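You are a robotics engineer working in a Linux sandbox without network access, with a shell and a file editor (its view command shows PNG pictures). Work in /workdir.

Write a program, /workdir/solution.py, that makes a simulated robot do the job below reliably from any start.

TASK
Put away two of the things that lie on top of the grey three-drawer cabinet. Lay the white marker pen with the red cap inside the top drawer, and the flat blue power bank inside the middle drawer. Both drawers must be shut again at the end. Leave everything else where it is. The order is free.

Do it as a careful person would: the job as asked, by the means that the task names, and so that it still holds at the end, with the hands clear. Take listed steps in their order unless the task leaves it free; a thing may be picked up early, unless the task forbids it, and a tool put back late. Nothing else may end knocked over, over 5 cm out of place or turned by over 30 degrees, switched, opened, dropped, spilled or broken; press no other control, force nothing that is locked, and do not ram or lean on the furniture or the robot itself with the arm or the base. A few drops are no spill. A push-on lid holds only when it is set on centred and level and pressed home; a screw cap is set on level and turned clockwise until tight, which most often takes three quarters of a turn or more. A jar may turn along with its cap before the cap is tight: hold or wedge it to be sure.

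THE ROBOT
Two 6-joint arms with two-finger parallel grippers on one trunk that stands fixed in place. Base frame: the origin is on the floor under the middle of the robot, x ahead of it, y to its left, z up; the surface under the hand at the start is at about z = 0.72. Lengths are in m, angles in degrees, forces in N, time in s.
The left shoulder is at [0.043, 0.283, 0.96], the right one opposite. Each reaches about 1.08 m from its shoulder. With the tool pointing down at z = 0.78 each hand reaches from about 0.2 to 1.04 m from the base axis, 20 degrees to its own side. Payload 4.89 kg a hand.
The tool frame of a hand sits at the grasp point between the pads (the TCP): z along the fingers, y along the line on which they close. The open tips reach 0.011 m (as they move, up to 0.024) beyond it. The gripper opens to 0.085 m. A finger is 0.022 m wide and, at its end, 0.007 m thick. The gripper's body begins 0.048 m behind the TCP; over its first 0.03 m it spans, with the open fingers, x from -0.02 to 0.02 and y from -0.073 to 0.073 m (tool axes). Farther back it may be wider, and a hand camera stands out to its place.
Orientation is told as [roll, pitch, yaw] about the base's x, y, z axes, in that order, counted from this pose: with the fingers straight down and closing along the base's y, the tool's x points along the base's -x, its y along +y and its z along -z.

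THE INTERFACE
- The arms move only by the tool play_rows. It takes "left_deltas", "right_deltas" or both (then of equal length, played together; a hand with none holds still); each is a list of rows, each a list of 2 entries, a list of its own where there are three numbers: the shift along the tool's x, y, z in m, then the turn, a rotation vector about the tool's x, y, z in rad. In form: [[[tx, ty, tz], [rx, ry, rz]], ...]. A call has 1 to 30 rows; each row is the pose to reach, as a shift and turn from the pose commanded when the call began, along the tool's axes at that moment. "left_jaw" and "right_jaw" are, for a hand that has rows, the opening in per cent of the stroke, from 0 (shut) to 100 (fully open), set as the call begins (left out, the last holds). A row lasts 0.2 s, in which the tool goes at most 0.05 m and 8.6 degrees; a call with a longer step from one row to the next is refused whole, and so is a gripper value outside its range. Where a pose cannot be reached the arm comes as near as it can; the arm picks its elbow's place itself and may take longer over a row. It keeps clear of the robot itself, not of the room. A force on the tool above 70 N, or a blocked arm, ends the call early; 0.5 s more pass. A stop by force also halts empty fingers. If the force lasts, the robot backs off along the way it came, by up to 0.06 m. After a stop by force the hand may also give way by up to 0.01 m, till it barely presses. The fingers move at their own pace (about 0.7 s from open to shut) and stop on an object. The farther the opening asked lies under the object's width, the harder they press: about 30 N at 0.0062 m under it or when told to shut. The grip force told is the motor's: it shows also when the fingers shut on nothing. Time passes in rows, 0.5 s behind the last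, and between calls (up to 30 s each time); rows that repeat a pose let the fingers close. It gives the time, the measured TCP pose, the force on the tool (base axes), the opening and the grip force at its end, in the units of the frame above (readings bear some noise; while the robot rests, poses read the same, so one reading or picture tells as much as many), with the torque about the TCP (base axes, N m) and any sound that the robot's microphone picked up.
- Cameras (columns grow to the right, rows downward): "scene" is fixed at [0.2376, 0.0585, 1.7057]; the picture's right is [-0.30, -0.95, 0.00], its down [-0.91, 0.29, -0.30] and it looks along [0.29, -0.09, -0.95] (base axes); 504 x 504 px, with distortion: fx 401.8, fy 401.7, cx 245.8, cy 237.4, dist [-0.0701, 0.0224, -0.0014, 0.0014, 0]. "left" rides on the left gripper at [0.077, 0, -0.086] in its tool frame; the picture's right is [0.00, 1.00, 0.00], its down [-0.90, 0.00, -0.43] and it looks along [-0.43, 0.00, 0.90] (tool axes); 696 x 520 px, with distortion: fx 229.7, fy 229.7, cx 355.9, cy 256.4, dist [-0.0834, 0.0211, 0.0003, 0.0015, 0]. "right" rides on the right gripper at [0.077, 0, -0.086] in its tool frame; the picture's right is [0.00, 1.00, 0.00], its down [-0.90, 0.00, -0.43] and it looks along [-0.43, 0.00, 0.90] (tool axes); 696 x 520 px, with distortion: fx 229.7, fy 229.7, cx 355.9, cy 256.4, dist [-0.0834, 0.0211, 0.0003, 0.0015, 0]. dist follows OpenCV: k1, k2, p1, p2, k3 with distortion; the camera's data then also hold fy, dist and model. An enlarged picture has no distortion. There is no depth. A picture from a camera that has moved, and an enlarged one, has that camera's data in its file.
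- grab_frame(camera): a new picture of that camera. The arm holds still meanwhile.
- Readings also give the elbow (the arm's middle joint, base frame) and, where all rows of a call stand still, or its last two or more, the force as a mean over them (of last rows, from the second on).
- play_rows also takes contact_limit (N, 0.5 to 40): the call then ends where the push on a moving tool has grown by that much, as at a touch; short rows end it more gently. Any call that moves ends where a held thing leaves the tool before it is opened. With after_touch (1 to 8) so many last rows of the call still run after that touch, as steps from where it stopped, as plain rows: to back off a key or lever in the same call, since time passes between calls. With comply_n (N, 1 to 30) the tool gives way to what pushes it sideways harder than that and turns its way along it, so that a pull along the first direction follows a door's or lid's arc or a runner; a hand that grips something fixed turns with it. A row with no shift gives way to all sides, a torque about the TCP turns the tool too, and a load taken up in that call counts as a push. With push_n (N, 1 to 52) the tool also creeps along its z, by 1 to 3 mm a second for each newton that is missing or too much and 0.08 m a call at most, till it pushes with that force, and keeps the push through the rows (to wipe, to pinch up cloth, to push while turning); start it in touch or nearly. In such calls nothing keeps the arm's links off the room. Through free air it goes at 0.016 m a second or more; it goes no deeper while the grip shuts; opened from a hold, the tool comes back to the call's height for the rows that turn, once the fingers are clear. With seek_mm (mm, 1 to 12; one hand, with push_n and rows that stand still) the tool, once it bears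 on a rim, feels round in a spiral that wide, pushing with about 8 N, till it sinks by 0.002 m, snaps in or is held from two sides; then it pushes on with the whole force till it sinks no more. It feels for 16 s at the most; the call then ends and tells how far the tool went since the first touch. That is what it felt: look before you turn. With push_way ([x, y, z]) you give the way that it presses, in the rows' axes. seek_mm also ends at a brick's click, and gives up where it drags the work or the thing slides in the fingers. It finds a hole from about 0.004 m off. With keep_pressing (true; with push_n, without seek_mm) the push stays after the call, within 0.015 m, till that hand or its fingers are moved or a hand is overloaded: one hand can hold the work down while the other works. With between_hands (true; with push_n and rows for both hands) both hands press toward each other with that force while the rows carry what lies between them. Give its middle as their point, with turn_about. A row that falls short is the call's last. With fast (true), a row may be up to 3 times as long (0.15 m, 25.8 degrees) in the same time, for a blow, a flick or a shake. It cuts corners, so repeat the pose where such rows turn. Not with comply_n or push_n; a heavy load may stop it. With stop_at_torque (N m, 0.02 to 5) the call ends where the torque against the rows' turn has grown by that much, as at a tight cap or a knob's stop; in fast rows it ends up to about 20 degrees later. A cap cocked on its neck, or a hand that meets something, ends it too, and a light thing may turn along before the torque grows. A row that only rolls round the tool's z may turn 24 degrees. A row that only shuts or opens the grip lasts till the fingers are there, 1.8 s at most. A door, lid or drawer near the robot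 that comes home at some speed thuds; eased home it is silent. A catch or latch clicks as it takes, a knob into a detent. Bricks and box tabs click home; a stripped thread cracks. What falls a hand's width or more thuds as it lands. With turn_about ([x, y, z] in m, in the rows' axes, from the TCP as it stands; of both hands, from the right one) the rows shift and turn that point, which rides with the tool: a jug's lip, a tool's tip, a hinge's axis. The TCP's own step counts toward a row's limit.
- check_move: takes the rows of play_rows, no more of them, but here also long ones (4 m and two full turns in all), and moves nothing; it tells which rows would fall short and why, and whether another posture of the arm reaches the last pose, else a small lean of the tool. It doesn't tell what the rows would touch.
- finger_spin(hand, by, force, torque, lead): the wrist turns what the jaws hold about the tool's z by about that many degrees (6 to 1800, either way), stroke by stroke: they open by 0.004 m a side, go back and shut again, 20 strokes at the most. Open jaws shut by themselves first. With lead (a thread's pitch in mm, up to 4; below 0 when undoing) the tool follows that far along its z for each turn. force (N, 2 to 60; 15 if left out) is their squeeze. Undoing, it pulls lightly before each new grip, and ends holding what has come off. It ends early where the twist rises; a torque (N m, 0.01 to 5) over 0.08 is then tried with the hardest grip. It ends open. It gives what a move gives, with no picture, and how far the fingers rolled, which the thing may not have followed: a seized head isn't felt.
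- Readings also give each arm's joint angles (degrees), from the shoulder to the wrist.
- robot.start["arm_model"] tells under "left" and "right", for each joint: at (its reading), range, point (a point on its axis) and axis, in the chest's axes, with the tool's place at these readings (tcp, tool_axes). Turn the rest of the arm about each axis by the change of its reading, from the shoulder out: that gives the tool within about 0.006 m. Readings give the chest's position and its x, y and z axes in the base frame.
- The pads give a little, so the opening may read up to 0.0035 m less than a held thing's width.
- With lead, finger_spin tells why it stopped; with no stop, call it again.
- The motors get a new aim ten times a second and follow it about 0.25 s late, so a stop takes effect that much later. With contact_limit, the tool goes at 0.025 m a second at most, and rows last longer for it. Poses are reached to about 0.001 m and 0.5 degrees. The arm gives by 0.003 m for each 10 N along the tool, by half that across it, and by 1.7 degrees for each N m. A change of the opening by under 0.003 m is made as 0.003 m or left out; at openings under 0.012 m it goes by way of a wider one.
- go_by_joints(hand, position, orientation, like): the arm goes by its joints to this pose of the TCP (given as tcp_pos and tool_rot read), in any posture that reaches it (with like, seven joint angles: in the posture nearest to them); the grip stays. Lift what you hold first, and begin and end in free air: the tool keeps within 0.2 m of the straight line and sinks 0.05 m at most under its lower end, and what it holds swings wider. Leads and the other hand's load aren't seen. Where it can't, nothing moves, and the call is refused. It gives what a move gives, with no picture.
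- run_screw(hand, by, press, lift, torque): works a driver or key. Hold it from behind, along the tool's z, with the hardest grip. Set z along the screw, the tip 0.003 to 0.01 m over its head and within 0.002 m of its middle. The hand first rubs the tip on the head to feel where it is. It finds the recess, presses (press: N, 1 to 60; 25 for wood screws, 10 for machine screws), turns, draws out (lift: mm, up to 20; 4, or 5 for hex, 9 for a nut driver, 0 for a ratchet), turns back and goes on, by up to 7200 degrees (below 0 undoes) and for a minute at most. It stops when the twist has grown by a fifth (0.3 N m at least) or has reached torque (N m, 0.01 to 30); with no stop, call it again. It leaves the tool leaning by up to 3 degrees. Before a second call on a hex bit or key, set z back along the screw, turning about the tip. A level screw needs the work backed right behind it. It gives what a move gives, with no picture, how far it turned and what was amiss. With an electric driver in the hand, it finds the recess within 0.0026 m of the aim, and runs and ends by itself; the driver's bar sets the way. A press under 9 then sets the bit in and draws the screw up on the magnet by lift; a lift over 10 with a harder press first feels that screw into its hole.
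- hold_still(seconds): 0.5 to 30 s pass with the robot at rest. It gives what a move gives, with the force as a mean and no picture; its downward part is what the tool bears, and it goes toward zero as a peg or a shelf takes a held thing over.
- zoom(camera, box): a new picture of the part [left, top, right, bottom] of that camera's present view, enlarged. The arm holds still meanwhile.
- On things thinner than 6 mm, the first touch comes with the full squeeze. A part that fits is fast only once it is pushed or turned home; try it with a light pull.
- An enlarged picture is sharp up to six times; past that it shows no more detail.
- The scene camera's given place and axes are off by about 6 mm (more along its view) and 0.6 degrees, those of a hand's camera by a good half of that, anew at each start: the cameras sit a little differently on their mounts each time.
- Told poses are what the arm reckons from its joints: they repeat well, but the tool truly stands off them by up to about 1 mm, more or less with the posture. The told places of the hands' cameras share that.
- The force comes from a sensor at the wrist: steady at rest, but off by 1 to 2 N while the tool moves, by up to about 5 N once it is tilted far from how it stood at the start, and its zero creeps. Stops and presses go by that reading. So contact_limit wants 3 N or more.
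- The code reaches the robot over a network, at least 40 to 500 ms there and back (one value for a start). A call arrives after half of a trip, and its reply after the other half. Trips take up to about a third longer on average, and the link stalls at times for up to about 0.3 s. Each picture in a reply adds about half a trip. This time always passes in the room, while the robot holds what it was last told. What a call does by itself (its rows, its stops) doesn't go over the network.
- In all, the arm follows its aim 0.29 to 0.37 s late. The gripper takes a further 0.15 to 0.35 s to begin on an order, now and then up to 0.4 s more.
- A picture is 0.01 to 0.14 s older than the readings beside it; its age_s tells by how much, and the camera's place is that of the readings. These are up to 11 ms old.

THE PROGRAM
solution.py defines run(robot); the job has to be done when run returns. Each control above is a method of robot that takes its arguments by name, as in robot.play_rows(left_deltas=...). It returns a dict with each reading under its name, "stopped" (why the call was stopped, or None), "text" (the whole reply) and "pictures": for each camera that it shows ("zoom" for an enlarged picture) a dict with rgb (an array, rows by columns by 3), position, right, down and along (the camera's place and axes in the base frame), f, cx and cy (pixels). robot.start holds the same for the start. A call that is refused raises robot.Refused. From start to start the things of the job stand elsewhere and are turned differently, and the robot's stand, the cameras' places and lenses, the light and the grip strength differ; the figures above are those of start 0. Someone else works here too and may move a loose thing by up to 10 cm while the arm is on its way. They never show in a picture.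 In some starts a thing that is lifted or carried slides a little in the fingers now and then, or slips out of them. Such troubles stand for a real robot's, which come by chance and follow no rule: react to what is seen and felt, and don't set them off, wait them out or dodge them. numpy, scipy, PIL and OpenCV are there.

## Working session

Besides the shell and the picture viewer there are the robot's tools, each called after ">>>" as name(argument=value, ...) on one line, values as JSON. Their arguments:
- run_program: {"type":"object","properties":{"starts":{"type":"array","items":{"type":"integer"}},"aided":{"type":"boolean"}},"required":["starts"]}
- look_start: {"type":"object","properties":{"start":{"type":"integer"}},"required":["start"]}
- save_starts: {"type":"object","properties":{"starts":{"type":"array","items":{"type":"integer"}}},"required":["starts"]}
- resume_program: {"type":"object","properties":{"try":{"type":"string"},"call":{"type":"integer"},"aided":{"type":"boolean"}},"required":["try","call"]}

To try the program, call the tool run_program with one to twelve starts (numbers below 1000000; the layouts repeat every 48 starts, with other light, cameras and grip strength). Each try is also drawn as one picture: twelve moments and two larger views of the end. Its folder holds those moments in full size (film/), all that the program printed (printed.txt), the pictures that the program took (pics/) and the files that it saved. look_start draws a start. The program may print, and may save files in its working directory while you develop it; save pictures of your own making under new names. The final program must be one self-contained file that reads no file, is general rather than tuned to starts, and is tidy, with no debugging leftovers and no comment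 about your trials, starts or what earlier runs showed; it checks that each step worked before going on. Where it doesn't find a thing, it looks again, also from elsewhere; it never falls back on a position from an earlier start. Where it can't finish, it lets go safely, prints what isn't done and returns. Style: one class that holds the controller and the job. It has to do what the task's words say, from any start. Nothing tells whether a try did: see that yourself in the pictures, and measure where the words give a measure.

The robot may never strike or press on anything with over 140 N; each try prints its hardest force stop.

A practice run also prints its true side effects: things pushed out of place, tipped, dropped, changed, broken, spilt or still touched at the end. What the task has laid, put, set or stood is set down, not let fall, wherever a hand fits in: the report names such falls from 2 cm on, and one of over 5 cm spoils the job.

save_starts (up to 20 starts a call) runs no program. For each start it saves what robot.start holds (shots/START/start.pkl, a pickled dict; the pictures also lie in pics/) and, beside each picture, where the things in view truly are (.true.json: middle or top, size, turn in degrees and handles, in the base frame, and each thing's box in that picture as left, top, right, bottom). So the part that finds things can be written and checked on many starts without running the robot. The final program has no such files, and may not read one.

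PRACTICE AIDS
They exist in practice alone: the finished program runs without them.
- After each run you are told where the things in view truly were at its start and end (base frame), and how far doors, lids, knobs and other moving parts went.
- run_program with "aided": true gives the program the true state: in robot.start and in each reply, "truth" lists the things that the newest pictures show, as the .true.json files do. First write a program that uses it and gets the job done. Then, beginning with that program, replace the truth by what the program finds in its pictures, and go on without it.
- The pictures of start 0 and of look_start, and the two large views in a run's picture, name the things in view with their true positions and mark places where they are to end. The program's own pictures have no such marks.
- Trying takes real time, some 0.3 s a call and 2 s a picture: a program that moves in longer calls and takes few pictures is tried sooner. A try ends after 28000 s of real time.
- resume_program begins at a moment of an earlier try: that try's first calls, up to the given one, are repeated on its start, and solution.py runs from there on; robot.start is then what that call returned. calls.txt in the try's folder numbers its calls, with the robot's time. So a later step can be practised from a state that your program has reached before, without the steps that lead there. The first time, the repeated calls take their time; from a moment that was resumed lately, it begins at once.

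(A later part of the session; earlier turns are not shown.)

>>> run_program(starts=[591,593,594,596,599,600,603,604,606,607,608,611], aided=true)

```text
start 591: the program ran to its end; ended at 490 s after 200 calls; force stops 0; side effects: battery was pushed out of place; marker was dropped, not set down; power bank was dropped, not set down; marker pen was let fall 10 cm into its place; power bank was let fall 14 cm into its place; picture: runs/009_start591/film.png
truly, at the start (base frame, m): top gear cabinet drawer middle [0.767, -0.13, 0.606], slid to 0.0 (shut 0.0, open 0.455); marker pen middle [0.75, -0.237, 0.729], turned -118.0 degrees; middle gear cabinet drawer middle [0.763, -0.127, 0.408], slid to 0.0 (shut 0.0, open 0.455); power bank middle [0.991, -0.128, 0.728], turned 180.0 degrees; torch middle [0.691, -0.155, 0.742], turned -129.0 degrees; highlighter middle [0.89, -0.316, 0.728], turned -107.0 degrees; masking tape middle [0.825, 0.001, 0.732], turned -136.0 degrees
truly, at the end (base frame, m): 
truly, parts that move: top gear cabinet drawer slides from 0 (shut) to 455 (open) mm: 0 at the start, 0 to 343.4 on the way, -0 at the end; middle gear cabinet drawer slides from 0 (shut) to 455 (open) mm: 0 at the start, 0 to 424.8 on the way, 97.4 at the end; bottom gear cabinet drawer slides from 0 (shut) to 455 (open) mm: 0 at the start, 0 to 0 on the way, 0 at the end
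Trouble: TESTDROP.
Trouble: TESTDROP.

start 593: the program ran to its end; ended at 532 s after 203 calls; force stops 0; side effects: marker was dropped, not set down; marker pen was let fall 13 cm into its place; picture: runs/009_start593/film.png
truly, at the start (base frame, m): top gear cabinet drawer middle [0.767, -0.13, 0.606], slid to 0.0 (shut 0.0, open 0.455); marker pen middle [0.721, -0.143, 0.729], turned -123.0 degrees; middle gear cabinet drawer middle [0.763, -0.127, 0.408], slid to 0.0 (shut 0.0, open 0.455); power bank middle [0.88, -0.214, 0.728], turned 50.0 degrees; torch middle [0.614, -0.141, 0.742], turned -129.0 degrees; highlighter middle [0.813, -0.303, 0.728], turned -107.0 degrees; masking tape middle [0.825, 0.001, 0.732], turned -136.0 degrees
truly, at the end (base frame, m): top gear cabinet drawer middle [0.767, -0.13, 0.606], slid to 0.0 (shut 0.0, open 0.455); middle gear cabinet drawer middle [0.763, -0.127, 0.408], slid to 0.0 (shut 0.0, open 0.455); power bank middle [0.849, -0.132, 0.373], turned 30.0 degrees
truly, parts that move: top gear cabinet drawer slides from 0 (shut) to 455 (open) mm: 0 at the start, 0 to 342.9 on the way, 0 at the end; middle gear cabinet drawer slides from 0 (shut) to 455 (open) mm: 0 at the start, 0 to 426.3 on the way, 0 at the end; bottom gear cabinet drawer slides from 0 (shut) to 455 (open) mm: 0 at the start, 0 to 0 on the way, 0 at the end
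Trouble: TESTDROP.
Trouble: TESTDROP.

start 594: the program ran to its end; ended at 1986 s after 828 calls; force stops 0; side effects: power bank was dropped, not set down; power bank was let fall 17 cm into its place; picture: runs/009_start594/film.png
truly, at the start (base frame, m): top gear cabinet drawer middle [0.873, -0.166, 0.606], slid to 0.0 (shut 0.0, open 0.455); marker pen middle [0.859, -0.217, 0.729], turned -93.0 degrees; middle gear cabinet drawer middle [0.869, -0.162, 0.408], slid to 0.0 (shut 0.0, open 0.455); power bank middle [1.03, -0.279, 0.728], turned 32.0 degrees; torch middle [0.714, -0.171, 0.742], turned -129.0 degrees; masking tape middle [0.931, -0.034, 0.732], turned -136.0 degrees
truly, at the end (base frame, m): top gear cabinet drawer middle [0.873, -0.166, 0.606], slid to 0.0 (shut 0.0, open 0.455); middle gear cabinet drawer middle [0.869, -0.162, 0.408], slid to -0.0 (shut 0.0, open 0.455); power bank middle [1.013, -0.207, 0.373], turned 76.0 degrees
truly, parts that move: top gear cabinet drawer slides from 0 (shut) to 455 (open) mm: 0 at the start, 0 to 342.5 on the way, 0 at the end; middle gear cabinet drawer slides from 0 (shut) to 455 (open) mm: 0 at the start, 0 to 426.1 on the way, -0 at the end; bottom gear cabinet drawer slides from 0 (shut) to 455 (open) mm: 0 at the start, 0 to 0 on the way, 0 at the end
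Trouble: TESTDROP.
Trouble: the marker is no longer where it was.
Trouble: the fingers missed the marker.
Trouble: TESTDROP.
Trouble: the power bank could not be put away.
Trouble: the power bank could not be put away.
Not done: the power bank is not laid in the middle drawer.

start 596: the program ran to its end; ended at 592 s after 247 calls; force stops 0; side effects: usb cable was pushed out of place; picture: runs/009_start596/film.png
truly, at the start (base frame, m): top gear cabinet drawer middle [0.731, -0.095, 0.606], slid to 0.0 (shut 0.0, open 0.455); marker pen middle [0.658, -0.217, 0.729], turned -97.0 degrees; middle gear cabinet drawer middle [0.728, -0.092, 0.408], slid to 0.0 (shut 0.0, open 0.455); power bank middle [1.001, -0.137, 0.728], turned 97.0 degrees; torch middle [0.564, -0.092, 0.742], turned -129.0 degrees; highlighter middle [0.764, -0.253, 0.728], turned -107.0 degrees; masking tape middle [0.789, 0.036, 0.732], turned -136.0 degrees
truly, at the end (base frame, m): top gear cabinet drawer middle [0.731, -0.095, 0.606], slid to -0.0 (shut 0.0, open 0.455); middle gear cabinet drawer middle [0.728, -0.092, 0.408], slid to -0.0 (shut 0.0, open 0.455); power bank middle [0.818, -0.149, 0.373], turned 60.0 degrees
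truly, parts that move: top gear cabinet drawer slides from 0 (shut) to 455 (open) mm: 0 at the start, 0 to 343.6 on the way, -0 at the end; middle gear cabinet drawer slides from 0 (shut) to 455 (open) mm: 0 at the start, 0 to 423.5 on the way, -0 at the end; bottom gear cabinet drawer slides from 0 (shut) to 455 (open) mm: 0 at the start, 0 to 0 on the way, 0 at the end
Trouble: TESTDROP.
Trouble: stopped in row 8 (left hand): the held thing left the tool; the commanded pose is now the measured one.
Trouble: TESTDROP.

start 599: the program ran to its end; ended at 400 s after 164 calls; force stops 0; side effects: power bank was dropped, not set down; power bank was let fall 16 cm into its place; picture: runs/009_start599/film.png
truly, at the start (base frame, m): top gear cabinet drawer middle [0.802, -0.236, 0.606], slid to 0.0 (shut 0.0, open 0.455); marker pen middle [0.9, -0.304, 0.729], turned 155.0 degrees; middle gear cabinet drawer middle [0.799, -0.233, 0.408], slid to 0.0 (shut 0.0, open 0.455); power bank middle [1.06, -0.393, 0.728], turned -72.0 degrees; torch middle [0.638, -0.236, 0.742], turned -129.0 degrees; highlighter middle [0.837, -0.396, 0.728], turned -107.0 degrees; masking tape middle [0.86, -0.105, 0.732], turned -136.0 degrees
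truly, at the end (base frame, m): top gear cabinet drawer middle [0.802, -0.236, 0.606], slid to -0.0 (shut 0.0, open 0.455); middle gear cabinet drawer middle [0.799, -0.233, 0.408], slid to 0.0 (shut 0.0, open 0.455); power bank middle [0.883, -0.209, 0.373], turned 165.0 degrees
truly, parts that move: top gear cabinet drawer slides from 0 (shut) to 455 (open) mm: 0 at the start, 0 to 342.9 on the way, -0 at the end; middle gear cabinet drawer slides from 0 (shut) to 455 (open) mm: 0 at the start, 0 to 427.3 on the way, 0 at the end; bottom gear cabinet drawer slides from 0 (shut) to 455 (open) mm: 0 at the start, 0 to 0 on the way, 0 at the end
Trouble: TESTDROP.
Trouble: TESTDROP.

start 600: the program ran to its end; ended at 2303 s after 870 calls; force stops 0; side effects: marker was dropped, not set down; marker pen was let fall 13 cm into its place; picture: runs/009_start600/film.png
truly, at the start (base frame, m): top gear cabinet drawer middle [0.802, -0.166, 0.606], slid to 0.0 (shut 0.0, open 0.455); marker pen middle [0.855, -0.193, 0.729], turned 140.0 degrees; middle gear cabinet drawer middle [0.799, -0.162, 0.408], slid to 0.0 (shut 0.0, open 0.455); power bank middle [1.026, -0.152, 0.728], turned -156.0 degrees; torch middle [0.661, -0.189, 0.742], turned -129.0 degrees; highlighter middle [0.86, -0.349, 0.728], turned -107.0 degrees; masking tape middle [0.86, -0.034, 0.732], turned -136.0 degrees
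truly, at the end (base frame, m): top gear cabinet drawer middle [0.802, -0.166, 0.606], slid to -0.0 (shut 0.0, open 0.455); middle gear cabinet drawer middle [0.799, -0.162, 0.408], slid to -0.0 (shut 0.0, open 0.455); power bank middle [0.884, -0.138, 0.373], turned 165.0 degrees
truly, parts that move: top gear cabinet drawer slides from 0 (shut) to 455 (open) mm: 0 at the start, 0 to 342.4 on the way, -0 at the end; middle gear cabinet drawer slides from 0 (shut) to 455 (open) mm: 0 at the start, 0 to 427.7 on the way, -0 at the end; bottom gear cabinet drawer slides from 0 (shut) to 455 (open) mm: 0 at the start, 0 to 0 on the way, 0 at the end
Trouble: TESTDROP.
Trouble: no way to grip the marker.
Trouble: no way to grip the marker.
Trouble: no way to grip the marker.
Trouble: no way to grip the marker.
Trouble: no way to grip the marker.
Trouble: no way to grip the marker.
Trouble: the marker could not be put away.
Trouble: stopped in row 6 (right hand): the held thing left the tool; the commanded pose is now the measured one.
Trouble: TESTDROP.
solution.py:1230: RuntimeWarning: invalid value encountered in arccos
  elif p.place is None: s.say('plan slide', p.hand, p.move, f'tilt {np.degrees(np.arccos(-p.tool[2, 2])):.0f} cpu {time.process_time() - t:.1f}')
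Trouble: the fingers missed the power bank.
Trouble: the power bank could not be put away.
Trouble: no way to grip the marker.
Trouble: no way to grip the marker.
Trouble: no way to grip the marker.
Trouble: no way to grip the marker.
Trouble: no way to grip the marker.
Trouble: no way to grip the marker.
Trouble: no way to grip the marker.
Trouble: the marker could not be put away.
Not done: the marker is not laid in the top drawer.

start 603: the program ran to its end; ended at 544 s after 214 calls; force stops 0; side effects: none; picture: runs/009_start603/film.png
truly, at the start (base frame, m): top gear cabinet drawer middle [0.767, -0.201, 0.606], slid to 0.0 (shut 0.0, open 0.455); marker pen middle [0.728, -0.211, 0.729], turned -132.0 degrees; middle gear cabinet drawer middle [0.763, -0.198, 0.408], slid to 0.0 (shut 0.0, open 0.455); power bank middle [0.946, -0.171, 0.728], turned -141.0 degrees; torch middle [0.728, -0.326, 0.742], turned -129.0 degrees; masking tape middle [0.825, -0.07, 0.732], turned -136.0 degrees; highlighter middle [0.927, -0.487, 0.728], turned -107.0 degrees
truly, at the end (base frame, m): top gear cabinet drawer middle [0.767, -0.201, 0.606], slid to -0.0 (shut 0.0, open 0.455); middle gear cabinet drawer middle [0.763, -0.198, 0.408], slid to -0.0 (shut 0.0, open 0.455); power bank middle [0.851, -0.212, 0.373], turned 150.0 degrees
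truly, parts that move: top gear cabinet drawer slides from 0 (shut) to 455 (open) mm: 0 at the start, 0 to 341.7 on the way, -0 at the end; middle gear cabinet drawer slides from 0 (shut) to 455 (open) mm: 0 at the start, 0 to 423.9 on the way, -0 at the end; bottom gear cabinet drawer slides from 0 (shut) to 455 (open) mm: 0 at the start, 0 to 0 on the way, 0 at the end
Trouble: TESTDROP.
Trouble: TESTDROP.
Trouble: the fingers did not come down on the thing.
Trouble: the fingers did not come down on the thing.

start 604: the program ran to its end; ended at 670 s after 248 calls; force stops 0; side effects: usb cable was pushed out of place; picture: runs/009_start604/film.png
truly, at the start (base frame, m): top gear cabinet drawer middle [0.767, -0.13, 0.606], slid to 0.0 (shut 0.0, open 0.455); marker pen middle [0.771, -0.304, 0.729], turned -85.0 degrees; middle gear cabinet drawer middle [0.763, -0.127, 0.408], slid to 0.0 (shut 0.0, open 0.455); power bank middle [1.085, -0.227, 0.728], turned 160.0 degrees; torch middle [0.702, -0.23, 0.742], turned -129.0 degrees; highlighter middle [0.901, -0.39, 0.728], turned -107.0 degrees; masking tape middle [0.825, 0.001, 0.732], turned -136.0 degrees
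truly, at the end (base frame, m): top gear cabinet drawer middle [0.767, -0.13, 0.606], slid to -0.0 (shut 0.0, open 0.455); middle gear cabinet drawer middle [0.763, -0.127, 0.408], slid to -0.0 (shut 0.0, open 0.455); power bank middle [0.838, -0.125, 0.373], turned 15.0 degrees
truly, parts that move: top gear cabinet drawer slides from 0 (shut) to 455 (open) mm: 0 at the start, 0 to 342.9 on the way, -0 at the end; middle gear cabinet drawer slides from 0 (shut) to 455 (open) mm: 0 at the start, 0 to 424.8 on the way, -0 at the end; bottom gear cabinet drawer slides from 0 (shut) to 455 (open) mm: 0 at the start, 0 to 0 on the way, 0 at the end
Trouble: TESTDROP.
Trouble: the fingers missed the marker.
Trouble: TESTDROP.

start 606: the program ran to its end; ended at 406 s after 169 calls; force stops 0; side effects: none; picture: runs/009_start606/film.png
truly, at the start (base frame, m): top gear cabinet drawer middle [0.767, -0.13, 0.606], slid to 0.0 (shut 0.0, open 0.455); marker pen middle [0.771, -0.175, 0.729], turned -22.0 degrees; middle gear cabinet drawer middle [0.763, -0.127, 0.408], slid to 0.0 (shut 0.0, open 0.455); power bank middle [0.958, -0.216, 0.728], turned -135.0 degrees; torch middle [0.612, -0.14, 0.742], turned -129.0 degrees; highlighter middle [0.811, -0.301, 0.728], turned -107.0 degrees; masking tape middle [0.825, 0.001, 0.732], turned -136.0 degrees
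truly, at the end (base frame, m): top gear cabinet drawer middle [0.767, -0.13, 0.606], slid to 0.0 (shut 0.0, open 0.455); middle gear cabinet drawer middle [0.763, -0.127, 0.408], slid to -0.0 (shut 0.0, open 0.455); power bank middle [0.855, -0.109, 0.373], turned 150.0 degrees
truly, parts that move: top gear cabinet drawer slides from 0 (shut) to 455 (open) mm: 0 at the start, 0 to 342.6 on the way, 0 at the end; middle gear cabinet drawer slides from 0 (shut) to 455 (open) mm: 0 at the start, 0 to 426.6 on the way, -0 at the end; bottom gear cabinet drawer slides from 0 (shut) to 455 (open) mm: 0 at the start, 0 to 0 on the way, 0 at the end
Trouble: TESTDROP.
Trouble: TESTDROP.

start 607: the program ran to its end; ended at 424 s after 179 calls; force stops 0; side effects: battery was pushed out of place; power bank was dropped, not set down; power bank was let fall 15 cm into its place; picture: runs/009_start607/film.png
truly, at the start (base frame, m): top gear cabinet drawer middle [0.802, -0.165, 0.606], slid to 0.0 (shut 0.0, open 0.455); marker pen middle [0.709, -0.321, 0.729], turned -88.0 degrees; middle gear cabinet drawer middle [0.799, -0.162, 0.408], slid to 0.0 (shut 0.0, open 0.455); power bank middle [1.057, -0.275, 0.728], turned -138.0 degrees; torch middle [0.67, -0.197, 0.742], turned -129.0 degrees; highlighter middle [0.868, -0.357, 0.728], turned -107.0 degrees
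truly, at the end (base frame, m): top gear cabinet drawer middle [0.802, -0.165, 0.606], slid to -0.0 (shut 0.0, open 0.455); middle gear cabinet drawer middle [0.799, -0.162, 0.408], slid to -0.0 (shut 0.0, open 0.455); power bank middle [0.881, -0.197, 0.373], turned -180.0 degrees
truly, parts that move: top gear cabinet drawer slides from 0 (shut) to 455 (open) mm: 0 at the start, 0 to 343.6 on the way, -0 at the end; middle gear cabinet drawer slides from 0 (shut) to 455 (open) mm: 0 at the start, 0 to 427.5 on the way, -0 at the end; bottom gear cabinet drawer slides from 0 (shut) to 455 (open) mm: 0 at the start, 0 to 0 on the way, 0 at the end
Trouble: TESTDROP.
Trouble: TESTDROP.

start 608: the program ran to its end; ended at 490 s after 203 calls; force stops 0; side effects: battery was pushed out of place; battery was pushed out of place; picture: runs/009_start608/film.png
truly, at the start (base frame, m): top gear cabinet drawer middle [0.838, -0.201, 0.606], slid to 0.0 (shut 0.0, open 0.455); marker pen middle [0.964, -0.178, 0.729], turned -174.0 degrees; middle gear cabinet drawer middle [0.834, -0.198, 0.408], slid to 0.0 (shut 0.0, open 0.455); power bank middle [0.933, -0.378, 0.728], turned 129.0 degrees; torch middle [0.779, -0.306, 0.742], turned -129.0 degrees; masking tape middle [0.895, -0.07, 0.732], turned -136.0 degrees
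truly, at the end (base frame, m): top gear cabinet drawer middle [0.838, -0.201, 0.606], slid to 0.0 (shut 0.0, open 0.455); middle gear cabinet drawer middle [0.834, -0.198, 0.408], slid to 0.0 (shut 0.0, open 0.455); power bank middle [0.916, -0.172, 0.373], turned -15.0 degrees
truly, parts that move: top gear cabinet drawer slides from 0 (shut) to 455 (open) mm: 0 at the start, 0 to 343.6 on the way, 0 at the end; middle gear cabinet drawer slides from 0 (shut) to 455 (open) mm: 0 at the start, 0 to 426.4 on the way, 0 at the end; bottom gear cabinet drawer slides from 0 (shut) to 455 (open) mm: 0 at the start, 0 to 0 on the way, 0 at the end
Trouble: TESTDROP.
Trouble: the fingers missed the marker.
solution.py:1230: RuntimeWarning: invalid value encountered in arccos
  elif p.place is None: s.say('plan slide', p.hand, p.move, f'tilt {np.degrees(np.arccos(-p.tool[2, 2])):.0f} cpu {time.process_time() - t:.1f}')
Trouble: TESTDROP.

start 611: the program ran to its end; ended at 438 s after 163 calls; force stops 0; side effects: none; picture: runs/009_start611/film.png
truly, at the start (base frame, m): top gear cabinet drawer middle [0.802, -0.166, 0.606], slid to 0.0 (shut 0.0, open 0.455); marker pen middle [0.816, -0.32, 0.729], turned 73.0 degrees; middle gear cabinet drawer middle [0.799, -0.162, 0.408], slid to 0.0 (shut 0.0, open 0.455); power bank middle [0.976, -0.137, 0.728], turned 18.0 degrees; torch middle [0.725, -0.253, 0.742], turned -129.0 degrees; highlighter middle [0.925, -0.414, 0.728], turned -107.0 degrees; masking tape middle [0.86, -0.034, 0.732], turned -136.0 degrees
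truly, at the end (base frame, m): top gear cabinet drawer middle [0.802, -0.166, 0.606], slid to 0.0 (shut 0.0, open 0.455); middle gear cabinet drawer middle [0.799, -0.162, 0.408], slid to -0.0 (shut 0.0, open 0.455); power bank middle [0.888, -0.227, 0.373], turned 60.0 degrees
truly, parts that move: top gear cabinet drawer slides from 0 (shut) to 455 (open) mm: 0 at the start, 0 to 341.6 on the way, 0 at the end; middle gear cabinet drawer slides from 0 (shut) to 455 (open) mm: 0 at the start, 0 to 427.5 on the way, -0 at the end; bottom gear cabinet drawer slides from 0 (shut) to 455 (open) mm: 0 at the start, 0 to 0 on the way, 0 at the end
Trouble: TESTDROP.
Trouble: TESTDROP.
```

```bash
cd /workdir/dev && python3 sm.py 009 | sed 's/Trouble: //g; s/stopped in row [0-9]* ([a-z]* hand): the held thing left the tool[^>]*/SLIP/g'
```

```text
591(L15): fit0.47(1,4,0.49) fit0.97(-2,3,0.65) fit1.00(-1,1,0.02) fit0.94(-1,2,0.07) fit1.00(-1,1,-0.02) l:bar>0.34 e0t- e1c(-2,-0,0) e2c(3,0,0) T:rt0s0.0[12,41] <<TESTDROP.>> e3c- e4t(-4,0,0) e5t(-0,2,-1) T:rt-30s0.02[7,37] off(-1,2,3) e6t(-1,1,-2) l:bar>0.00 l:bar>0.37 l:pan>0.42 e7m- e8c(-2,-1,-0) e9c(-1,3,0) S:r0.18t30 e10c(0,-2,0) e11c(3,-1,0) T:lt-20s0.0[7,29] <<TESTDROP.>> e12c- e13m(-1,-1,-0) e14m(1,2,0) S:l0.04t30 e15m(2,2,0) e16m(-1,2,0) T:lt0s0.0[12,41] off(-1,-1,0) e17m+ l:pan>0.10 l:bar>0.00 490s
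593(L17): fit0.19(2,3,-0.12) fit1.00(-1,-0,-0.27) fit0.69(-0,-2,0.14) fit0.94(0,-2,0.11) fit0.69(0,-2,-0.13) l:bar>0.34 e0t- e1c(-2,-0,0) e2c(5,0,-0) T:rt0s0.0[11,40] <<TESTDROP.>> e3c- e4t(-1,1,1) e5t(2,2,-1) T:rt0s0.04[8,38] off(-1,3,1) e6t(2,2,-2) l:bar>0.00 l:bar>0.37 l:pan>0.43 e7m- e8c(-2,0,0) e9c(-1,2,0) S:r0.09t0 e10c(-0,2,0) e11c(1,1,0) T:lt10s0.0[10,32] <<TESTDROP.>> e12c- e13m(-2,2,0) e14m(-1,-0,1) S:l0.02t15 e15m(1,-1,1) e16m(1,0,1) e17m(0,2,0) T:lt0s0.0[12,32] off(0,-1,0) e18m(-1,-2,0) l:pan>0.10 l:bar>0.00 532s
594(L18): fit0.16(-3,2,0.76) fit0.75(1,-2,1.25) fit0.62(-1,0,0.3) fit0.72(-1,2,0.35) fit0.41(-1,1,0.31) l:bar>0.34 e0t- e1c(-3,-0,-0) e2c(-0,-0,-0) T:rt0s0.0[12,41] <<TESTDROP.>> e3c(133,-66,-41) e4c(-175,182,55) e5c- <<the marker is no longer where it was.>> e6c- e7t(0,-1,0) e8t(0,1,-2) T:rt-10s0.0[11,40] <<the fingers missed the marker.>> e9c- e10t(1,2,-2) e11t(0,3,-2) T:rt20s0.02[-9,20] off(0,1,-2) e12t(0,3,-3) l:bar>0.00 l:bar>0.43 e13m- e14c(-3,3,-1) e15c(2,-1,-1) S:r0.09t30 e16c(2,-1,-1) e17c(2,-1,-0) T:rt-30s0.0[9,25] <<TESTDROP.>> e18c- e19m(0,1,-0) e20m(-1,0,-0) e21m(0,-2,-0) e22m(-1,0,-0) e23m(1,-2,-0) e24m(-1,0,-0) e25m(1,-2,-0) e26m(-1,0,-0) e27m(-1,2,-0) e28m(-1,0,-0) e29m(-1,2,-0) e30c- e31m(0,-1,-0) e32m(1,-0,-0) e33m(-1,2,-0) e34m(-1,0,-0) e35m(1,-2,-0) e36m(-1,0,-0) e37m(1,-1,-0) e38m(-1,0,-0) e39m(-1,2,-0) e40m(-1,0,-0) e41m(-1,2,-0) e42c- e43m(-0,1,-0) e44m(-1,0,-0) e45m(1,-2,-0) e46m(-1,0,-0) e47m(1,-2,-0) e48m(-1,0,-0) e49m(-1,2,-0) e50m(-1,0,-0) e51m(1,-2,-0) e52m(1,-0,-0) e53m(1,-2,-0) e54c- e55m(1,-0,-0) e56m(-1,0,-0) e57m(1,-2,-0) e58m(-1,0,-0) e59m(1,-2,-0) e60m(-1,0,-0) e61m(1,-2,-0) e62m(-1,0,-0) e63m(1,-2,-0) e64m(-1,0,-0) e65m(1,-2,-0) e66c- e67m(0,-1,0) e68m(-1,0,-0) e69m(-1,2,-0) e70m(-1,0,-0) e71m(1,-2,-0) e72m(-1,0,-0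) e73m(1,-2,-0) e74m(-1,0,-0) e75m(1,-2,-0) e76m(-1,0,-0) e77m(1,-2,-0) e78c- e79m(0,0,-0) e80m(1,-2,-0) e81m(-1,0,-0) e82m(1,-2,-0) e83m(-1,0,-0) e84m(1,-2,-0) e85m(-1,0,-0) e86m(1,-2,-0) e87m(-1,0,-0) e88m(0,-2,-0) e89m(-1,0,-0) e90c- e91m(1,2,-0) <<the power bank could not be put away.>> e92m(0,0,-0) e93c- e94m(-1,3,-0) e95m(1,-2,-0) e96m(-1,0,-0) e97m(1,-2,-0) e98m(-1,0,-0) e99m(1,-2,-0) e100m(-1,0,-0) e101m(1,-2,-0) e102m(-1,0,-0) e103m(-1,2,-0) e104m(-1,0,-0) e105c- e106m(-0,0,-0) e107m(-1,2,-0) e108m(-1,0,-0) e109m(0,-2,-0) e110m(-1,0,-0) e111m(1,-2,-0) e112m(-1,0,-0) e113m(1,-2,-0) e114m(-1,0,-0) e115m(-1,2,-0) e116m(-1,0,-0) e117c- e118m(-1,4,-0) e119m(-1,2,-0) e120m(-1,0,-0) e121m(-1,2,-0) e122m(-1,0,-0) e123m(0,-2,-0) e124m(-1,0,-0) e125m(1,-2,-0) e126m(-1,0,-0) e127m(1,-2,-0) e128m(-1,0,-0) e129c- e130m(-1,0,-0) e131m(0,-2,-0) e132m(-1,1,-0) e133m(1,-2,-0) e134m(-1,0,-0) e135m(1,-2,-0) e136m(-1,0,-0) e137m(1,-2,-0) e138m(-1,0,-0) e139m(1,-2,-0) e140m(-1,0,-0) e141c- e142m(1,-3,-0) e143m(-1,0,-0) e144m(1,-2,-0) e145m(-1,0,-0) e146m(1,-2,-0) e147m(-1,0,-0) e148m(1,-2,-0) e149m(-1,0,-0) e150m(1,-2,-0) e151m(-1,0,-0) e152m(-1,2,-0) e153c- e154m(-1,0,-0) e155m(-1,0,-0) e156m(1,-2,-0) e157m(-1,0,-0) e158m(1,-2,-0) e159m(-1,0,-0) e160m(1,-2,-0) e161m(1,-0,-0) e162m(1,-1,-0) e163m(-1,0,-0) e164m(1,-2,-0) e165c- e166m(1,0,-0) e167m(-1,0,-0) e168m(1,-2,-0) e169m(-1,0,-0) e170m(1,-1,-0) e171m(-1,0,-0) e172m(1,-2,-0) e173m(-1,0,-0) e174m(-1,2,-0) e175m(-1,0,-0) e176m(-0,2,-0) e177c- e178m(-0,1,-0) <<the power bank could not be put away.>> l:bar>0.00 <<Not done: the power bank is not laid in the middle drawer.>> 1986s
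596(L20): fit0.19(-5,-3,-0.11) fit0.75(-3,-3,-0.16) fit0.81(-6,-3,-1.06) fit1.00(-4,2,-0.15) fit0.91(-3,3,0.4) l:bar>0.34 e0t- e1c(-3,-2,-0) e2c(0,0,-1) T:rt0s0.0[12,41] <<TESTDROP.>> e3c- e4t(0,-2,-1) e5t(5,-1,-2) e6t(1,0,-1) e7t(-2,1,-1) e8t(-3,-0,-1) e9t(-1,4,-1) T:lt0s0.02[-10,19] <<SLIP>> e10c- e11t(3,4,-1) e12t(5,-4,-1) e13t(9,-1,-1) T:rt0s-0.04[1,31] off(-8,1,2) e14t(1,-1,-2) l:bar>0.00 l:bar>0.31 l:pan>0.42 e15m- e16c(2,-1,-1) e17c(2,-2,-1) T:rt20s0.0[8,14] <<TESTDROP.>> e18c- e19m(3,-3,-0) e20m(-2,-2,-0) S:l0.01t0 e21m+ e22m+ S:l0.01t0 e23m(-1,-2,0) e24m(-2,-1,-1) S:l0.01t0 e25m(-1,-2,-0) e26m(-0,2,-0) T:lt0s0.0[1,16] off(-1,4,0) e27m(1,-3,-1) l:pan>0.10 l:bar>0.00 592s
599(L23): fit0.41(-3,2,-0.22) fit0.84(-2,2,0.02) fit0.91(-1,2,0.52) fit0.69(-1,2,0.54) fit0.69(-1,-0,0.14) l:bar>0.34 e0t- e1c(2,1,0) e2c(1,1,-0) T:rt-10s0.0[11,40] <<TESTDROP.>> e3c- e4t(2,1,-1) e5t(0,4,-1) T:rt0s0.04[-9,21] off(-1,-8,4) e6t(-0,1,-1) r:bar>0.00 l:bar>0.43 e7m- e8c(1,5,-0) e9c(1,-1,-0) S:r0.02t30 e10c(1,-1,0) T:rt-30s0.0[0,17] <<TESTDROP.>> e11c- e12m(2,2,-0) e13m(-0,2,-0) T:lt0s0.0[12,32] off(3,-1,0) e14m(-2,1,-0) l:bar>0.00 400s
600(L24): fit0.12(-3,-0,-0.14) fit0.97(-2,-0,-0.02) fit1.00(-3,-1,-0.15) fit0.91(-3,-1,-0.18) fit0.88(-2,-1,-0.1) l:bar>0.34 e0t- e1c(4,-3,-1) e2c(5,-0,-0) T:rt0s0.0[12,41] <<TESTDROP.>> e3c- e4t(-2,4,-5) NOPLAN <<no way to grip the marker.>> e5c- e6t(-1,5,-4) NOPLAN <<no way to grip the marker.>> e7c- e8t(-0,5,-4) NOPLAN <<no way to grip the marker.>> e9c- e10t(-1,5,-4) NOPLAN <<no way to grip the marker.>> e11c- e12t(-2,4,-4) NOPLAN <<no way to grip the marker.>> e13c- e14t(0,4,-5) NOPLAN <<no way to grip the marker.>> e15c- e16t(-2,4,-4) <<the marker could not be put away.>> l:bar>0.00 l:bar>0.43 e17m- e18c(-3,-2,-0) e19c(0,1,-0) S:r0.09t30 e20c(-1,-1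,0) e21c(2,-1,0) T:rt-30s0.0[9,28] <<SLIP>> e22c(-0,-2,0) e23c(2,-1,0) T:rt-30s0.0[9,28] <<TESTDROP.>> e24c- e25m(-1,1,1) e26m(-2,-1,0) e27m(-1,2,1) S:l0.01t0 e28m(-3,2,0) e29m(2,2,-0) S:l0.03t0 e30m(1,-2,0) e31m(-1,1,0) S:l0.03t0 e32m(-1,2,0) e33m(-1,2,0) e34m(0,-1,1) S:l0.01t0 e35m(-0,0,1) e36c- e37m(2,-3,1) e38m(-1,2,0) T:lt0s0.0[4,33] <<the fingers missed the power bank.>> e39c- e40m(3,3,1) e41m(4,-0,0) S:l0.03t15 e42m(4,0,-0) e43m(2,3,-0) S:l0.01t0 e44m(-1,-2,-0) e45m(-1,1,0) e46m(-2,-3,-0) e47m(2,-1,0) e48m(-1,-3,0) e49m(-2,1,0) e50m(-2,-3,-0) e51c- e52m(-6,4,1) e53m(1,-1,0) e54m(1,3,0) S:l0.01t0 e55m(-1,-2,0) e56m(2,-1,0) e57m(-1,-2,0) e58m(1,-1,0) e59m(-1,-2,0) e60m(1,-2,0) e61m(1,2,0) e62m(0,1,1) e63c- e64m(0,-2,1) e65m(-1,-2,0) e66m(-2,1,0) e67m(-1,-3,0) e68m(2,-1,0) e69m(2,2,0) e70m(0,-1,1) e71m(-2,1,-0) e72m(1,2,0) e73m(-0,-1,0) e74m(-1,2,0) e75c- e76m(-7,5,1) <<the power bank could not be put away.>> l:bar>0.00 l:bar>0.34 e77t(-4,1,-3) e78c- e79t(1,5,-4) NOPLAN <<no way to grip the marker.>> e80c- e81t(0,4,-5) NOPLAN <<no way to grip the marker.>> e82c- e83t(-1,4,-4) NOPLAN <<no way to grip the marker.>> e84c- e85t(0,4,-5) NOPLAN <<no way to grip the marker.>> e86c- e87t(-1,4,-4) NOPLAN <<no way to grip the marker.>> e88c- e89t(-1,5,-4) NOPLAN <<no way to grip the marker.>> e90c- e91t(0,3,-4) NOPLAN <<no way to grip the marker.>> e92c- e93t(-0,5,-5) <<the marker could not be put away.>> l:bar>0.00 l:bar>0.43 e94m(1,2,1) e95c- e96m(-1,3,1) e97m(-1,-2,0) e98m(-1,2,0) e99m(1,2,0) e100m(-0,-1,1) e101m(-2,2,0) e102m(1,2,0) e103m(-0,-1,1) e104m(1,-2,0) e105m(1,2,0) e106m(0,-0,1) e107c- e108m(-1,1,0) e109m(1,2,0) S:l0.01t0 e110m(0,2,0) e111m(3,-1,-0) e112m(3,1,-0) e113m(0,-0,1) e114m(3,-1,0) e115m(0,2,0) e116m(2,1,0) e117m(-0,0,1) e118m(2,-2,0) e119c- e120m(-5,4,1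) e121m(3,0,-0) e122m(-1,0,1) e123m(2,-2,0) e124m(-3,-1,-0) e125m(-0,0,1) e126m(3,-1,0) e127m(-3,-1,-0) e128m(0,-1,1) e129m(-3,0,-0) e130m(4,1,-0) e131c- e132m(-1,-2,1) e133m(-3,-0,0) e134m(-0,1,1) e135m(-3,0,-0) e136m(3,1,-0) e137m(-0,1,1) e138m(-3,1,0) e139m(3,1,-0) e140m(-1,0,1) e141m(2,-1,0) e142m(3,1,-0) e143c- e144m(-5,4,1) e145m(-3,-0,-0) e146m(-1,0,1) S:l0.08t0 e147m(0,-0,1) e148m(1,2,-0) S:l0.08t0 e149m(-1,-2,-0) e150m(-1,1,0) S:l0.01t0 e151m(2,-1,0) e152m(2,2,-0) S:l0.01t0 e153m(1,2,-0) e154m(1,2,-0) e155c- e156m(-0,2,1) e157m(2,-1,-0) e158m(-1,-3,-0) e159m(-3,-0,-0) e160m(-1,-2,-0) e161m(-3,-1,-0) S:l0.01t0 e162m(2,2,-0) e163m(-1,-2,-0) e164m(-2,-1,-0) e165m(1,3,-0) S:l0.01t0 e166m(2,2,-0) e167c- e168m(-2,1,1) e169m(-1,-2,-0) S:l0.01t0 e170m(-2,-1,0) e171m(-2,-2,0) T:lt10s0.0[1,31] off(2,-3,0) e172m(0,-3,0) l:bar>0.00 <<Not done: the marker is not laid in the top drawer.>> 2303s
603(L27): fit0.22(0,-1,0.23) fit0.81(-1,-1,0.27) fit1.00(-2,1,-0.16) fit0.62(-2,-0,-0.34) fit0.69(-2,-0,-0.29) l:bar>0.34 e0t- e1c(-1,-1,1) e2c(2,1,0) T:rt0s0.02[10,39] <<TESTDROP.>> e3c- e4t(-5,2,-0) e5t(2,6,-4) T:lt-10s0.02[1,31] off(1,-2,1) e6t(2,3,-2) l:bar>0.00 l:bar>0.39 l:pan>0.42 e7m- e8c(0,-1,-1) e9c(2,1,-0) T:rt-30s0.0[9,27] <<TESTDROP.>> e10c- e11m(-0,4,-1) e12m(1,0,0) S:l0.02t0 <<the fingers did not come down on the thing.>> e13c- e14m(-1,-4,-0) e15m(4,0,0) S:l0.01t0 <<the fingers did not come down on the thing.>> e16c- e17m(1,-5,-0) e18m(4,1,-2) e19m(-1,-1,0) e20m(6,0,-0) T:lt0s0.0[2,23] off(4,-1,0) e21m(2,1,0) l:pan>0.10 l:bar>0.00 544s
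604(L28): fit0.22(2,3,0.43) fit0.97(-1,1,0.46) fit0.88(-2,-1,0.12) fit0.66(-2,1,0.37) fit0.94(-2,0,0.26) l:bar>0.34 e0t- e1c(-4,-2,0) e2c(-2,-0,0) T:rt0s0.0[12,40] <<TESTDROP.>> e3c- e4t(-1,-5,1) e5t(4,-1,0) e6t(-2,-1,0) e7t(2,-3,1) e8t(-4,-4,0) e9t(-4,-2,1) T:rt0s0.02[-1,28] <<the fingers missed the marker.>> e10c- e11t(-2,-5,1) e12t(-6,-3,1) e13t(3,-3,0) T:rt0s-0.02[-20,7] off(-3,2,8) e14t(-1,-0,-1) l:bar>0.00 l:bar>0.37 l:pan>0.42 e15m- e16c(3,-2,1) e17c(2,0,0) S:r0.12t48 e18c(2,0,0) e19c(0,-0,-0) T:rt-30s0.0[9,21] <<TESTDROP.>> e20c- e21m(2,1,-0) e22m(-0,-0,-0) e23m(-3,-1,-0) e24m(-0,-0,-0) e25m(4,1,-0) S:l0.02t0 e26m(2,0,-1) e27m(3,1,-1) T:lt0s0.0[5,32] off(2,-1,0) e28m(1,3,-0) l:pan>0.10 l:bar>0.00 670s
606(L30): fit0.16(-0,1,-0.11) fit0.78(0,0,-0.05) fit0.75(-0,-0,0.03) fit0.66(-0,0,0.12) fit0.66(-0,-0,0.07) l:bar>0.34 e0t- e1c(-4,2,0) e2c(-1,-2,1) T:rt0s0.0[12,41] <<TESTDROP.>> e3c- e4t(2,-2,2) e5t(-2,-3,2) T:rt0s0.04[8,38] off(-0,3,-3) e6t(-1,-3,2) l:bar>0.00 l:bar>0.37 l:pan>0.42 e7m- e8c(-2,-3,-1) e9c(2,-1,-0) T:rt-30s0.0[9,23] <<TESTDROP.>> e10c- e11m(-0,-1,0) e12m(4,0,-0) T:lt0s0.02[-7,16] off(-5,1,0) e13m(-2,1,0) l:pan>0.10 l:bar>0.00 406s
607(L31): fit0.19(-1,3,0.32) fit1.00(-4,1,-0.27) fit0.78(-2,1,0.28) fit0.84(-2,0,0.25) fit0.88(-1,0,0.2) l:bar>0.34 e0t- e1c(-3,-1,-0) e2c(-2,0,-1) T:rt0s0.0[12,40] <<TESTDROP.>> e3c- e4t(-3,-4,2) e5t(1,-2,2) e6t(-0,-2,2) T:lt0s0.0[-6,23] off(-5,-3,0) e7t(2,2,0) l:bar>0.00 l:bar>0.43 e8m- e9c(-1,-1,0) e10c(1,-0,-0) S:r0.04t30 e11c(1,0,-1) e12c(-4,1,0) e13c(-0,1,0) T:rt-40s0.0[8,24] <<TESTDROP.>> e14c- e15m(-0,-0,-0) e16m(1,-0,-0) T:lt0s0.0[12,41] off(-1,2,0) e17m(2,-2,-0) l:bar>0.00 424s
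608(L32): fit0.38(-2,-0,-0.07) fit0.97(-1,1,-0.15) fit0.84(0,0,-0.01) fit0.72(0,1,0.02) fit0.66(0,1,0.06) l:bar>0.34 e0t- e1c(3,-2,-0) e2c(1,1,-0) T:rt10s0.0[7,36] <<TESTDROP.>> e3c- e4t(-2,-2,-2) e5t(-0,3,-4) T:lt0s-0.02[10,39] <<the fingers missed the marker.>> e6c- e7t(1,0,-2) e8t(-1,5,-2) T:rt0s0.0[12,39] off(1,3,2) e9t(-1,5,-2) r:bar>0.00 l:bar>0.43 e10m- e11c(2,-0,0) e12c(1,1,0) S:r0.04t30 e13c(1,0,0) e14c(1,0,0) T:rt-30s0.0[0,15] <<TESTDROP.>> e15c- e16m(-0,-1,-0) e17m(-3,-1,0) S:l0.06t15 e18m(2,0,-0) e19m(2,1,0) T:lt-10s0.0[11,34] off(-0,-0,0) e20m(2,1,-0) l:bar>0.00 490s
611(L35): fit0.22(-2,0,0.2) fit1.00(-2,0,0.24) fit0.88(-3,-0,0.01) fit0.81(-3,-0,0.02) fit0.81(-2,-0,0.08) l:bar>0.34 e0t- e1c(2,-0,0) e2c(-4,-2,1) T:rt0s0.0[12,41] <<TESTDROP.>> e3c- e4t(-0,-3,2) e5t(-2,-0,0) T:rt0s0.02[-7,22] off(-3,3,-2) e6t(-1,-4,3) l:bar>0.00 l:bar>0.43 e7m- e8c(1,-1,-0) e9c(1,2,-0) S:r0.10t15 e10c(2,2,-0) e11c(2,-1,-0) T:rt30s0.0[6,25] <<TESTDROP.>> e12c- e13m(4,-1,-0) e14m(-3,1,-0) T:lt0s0.0[-0,10] off(-4,5,0) e15m(0,2,0) l:bar>0.00 438s
```

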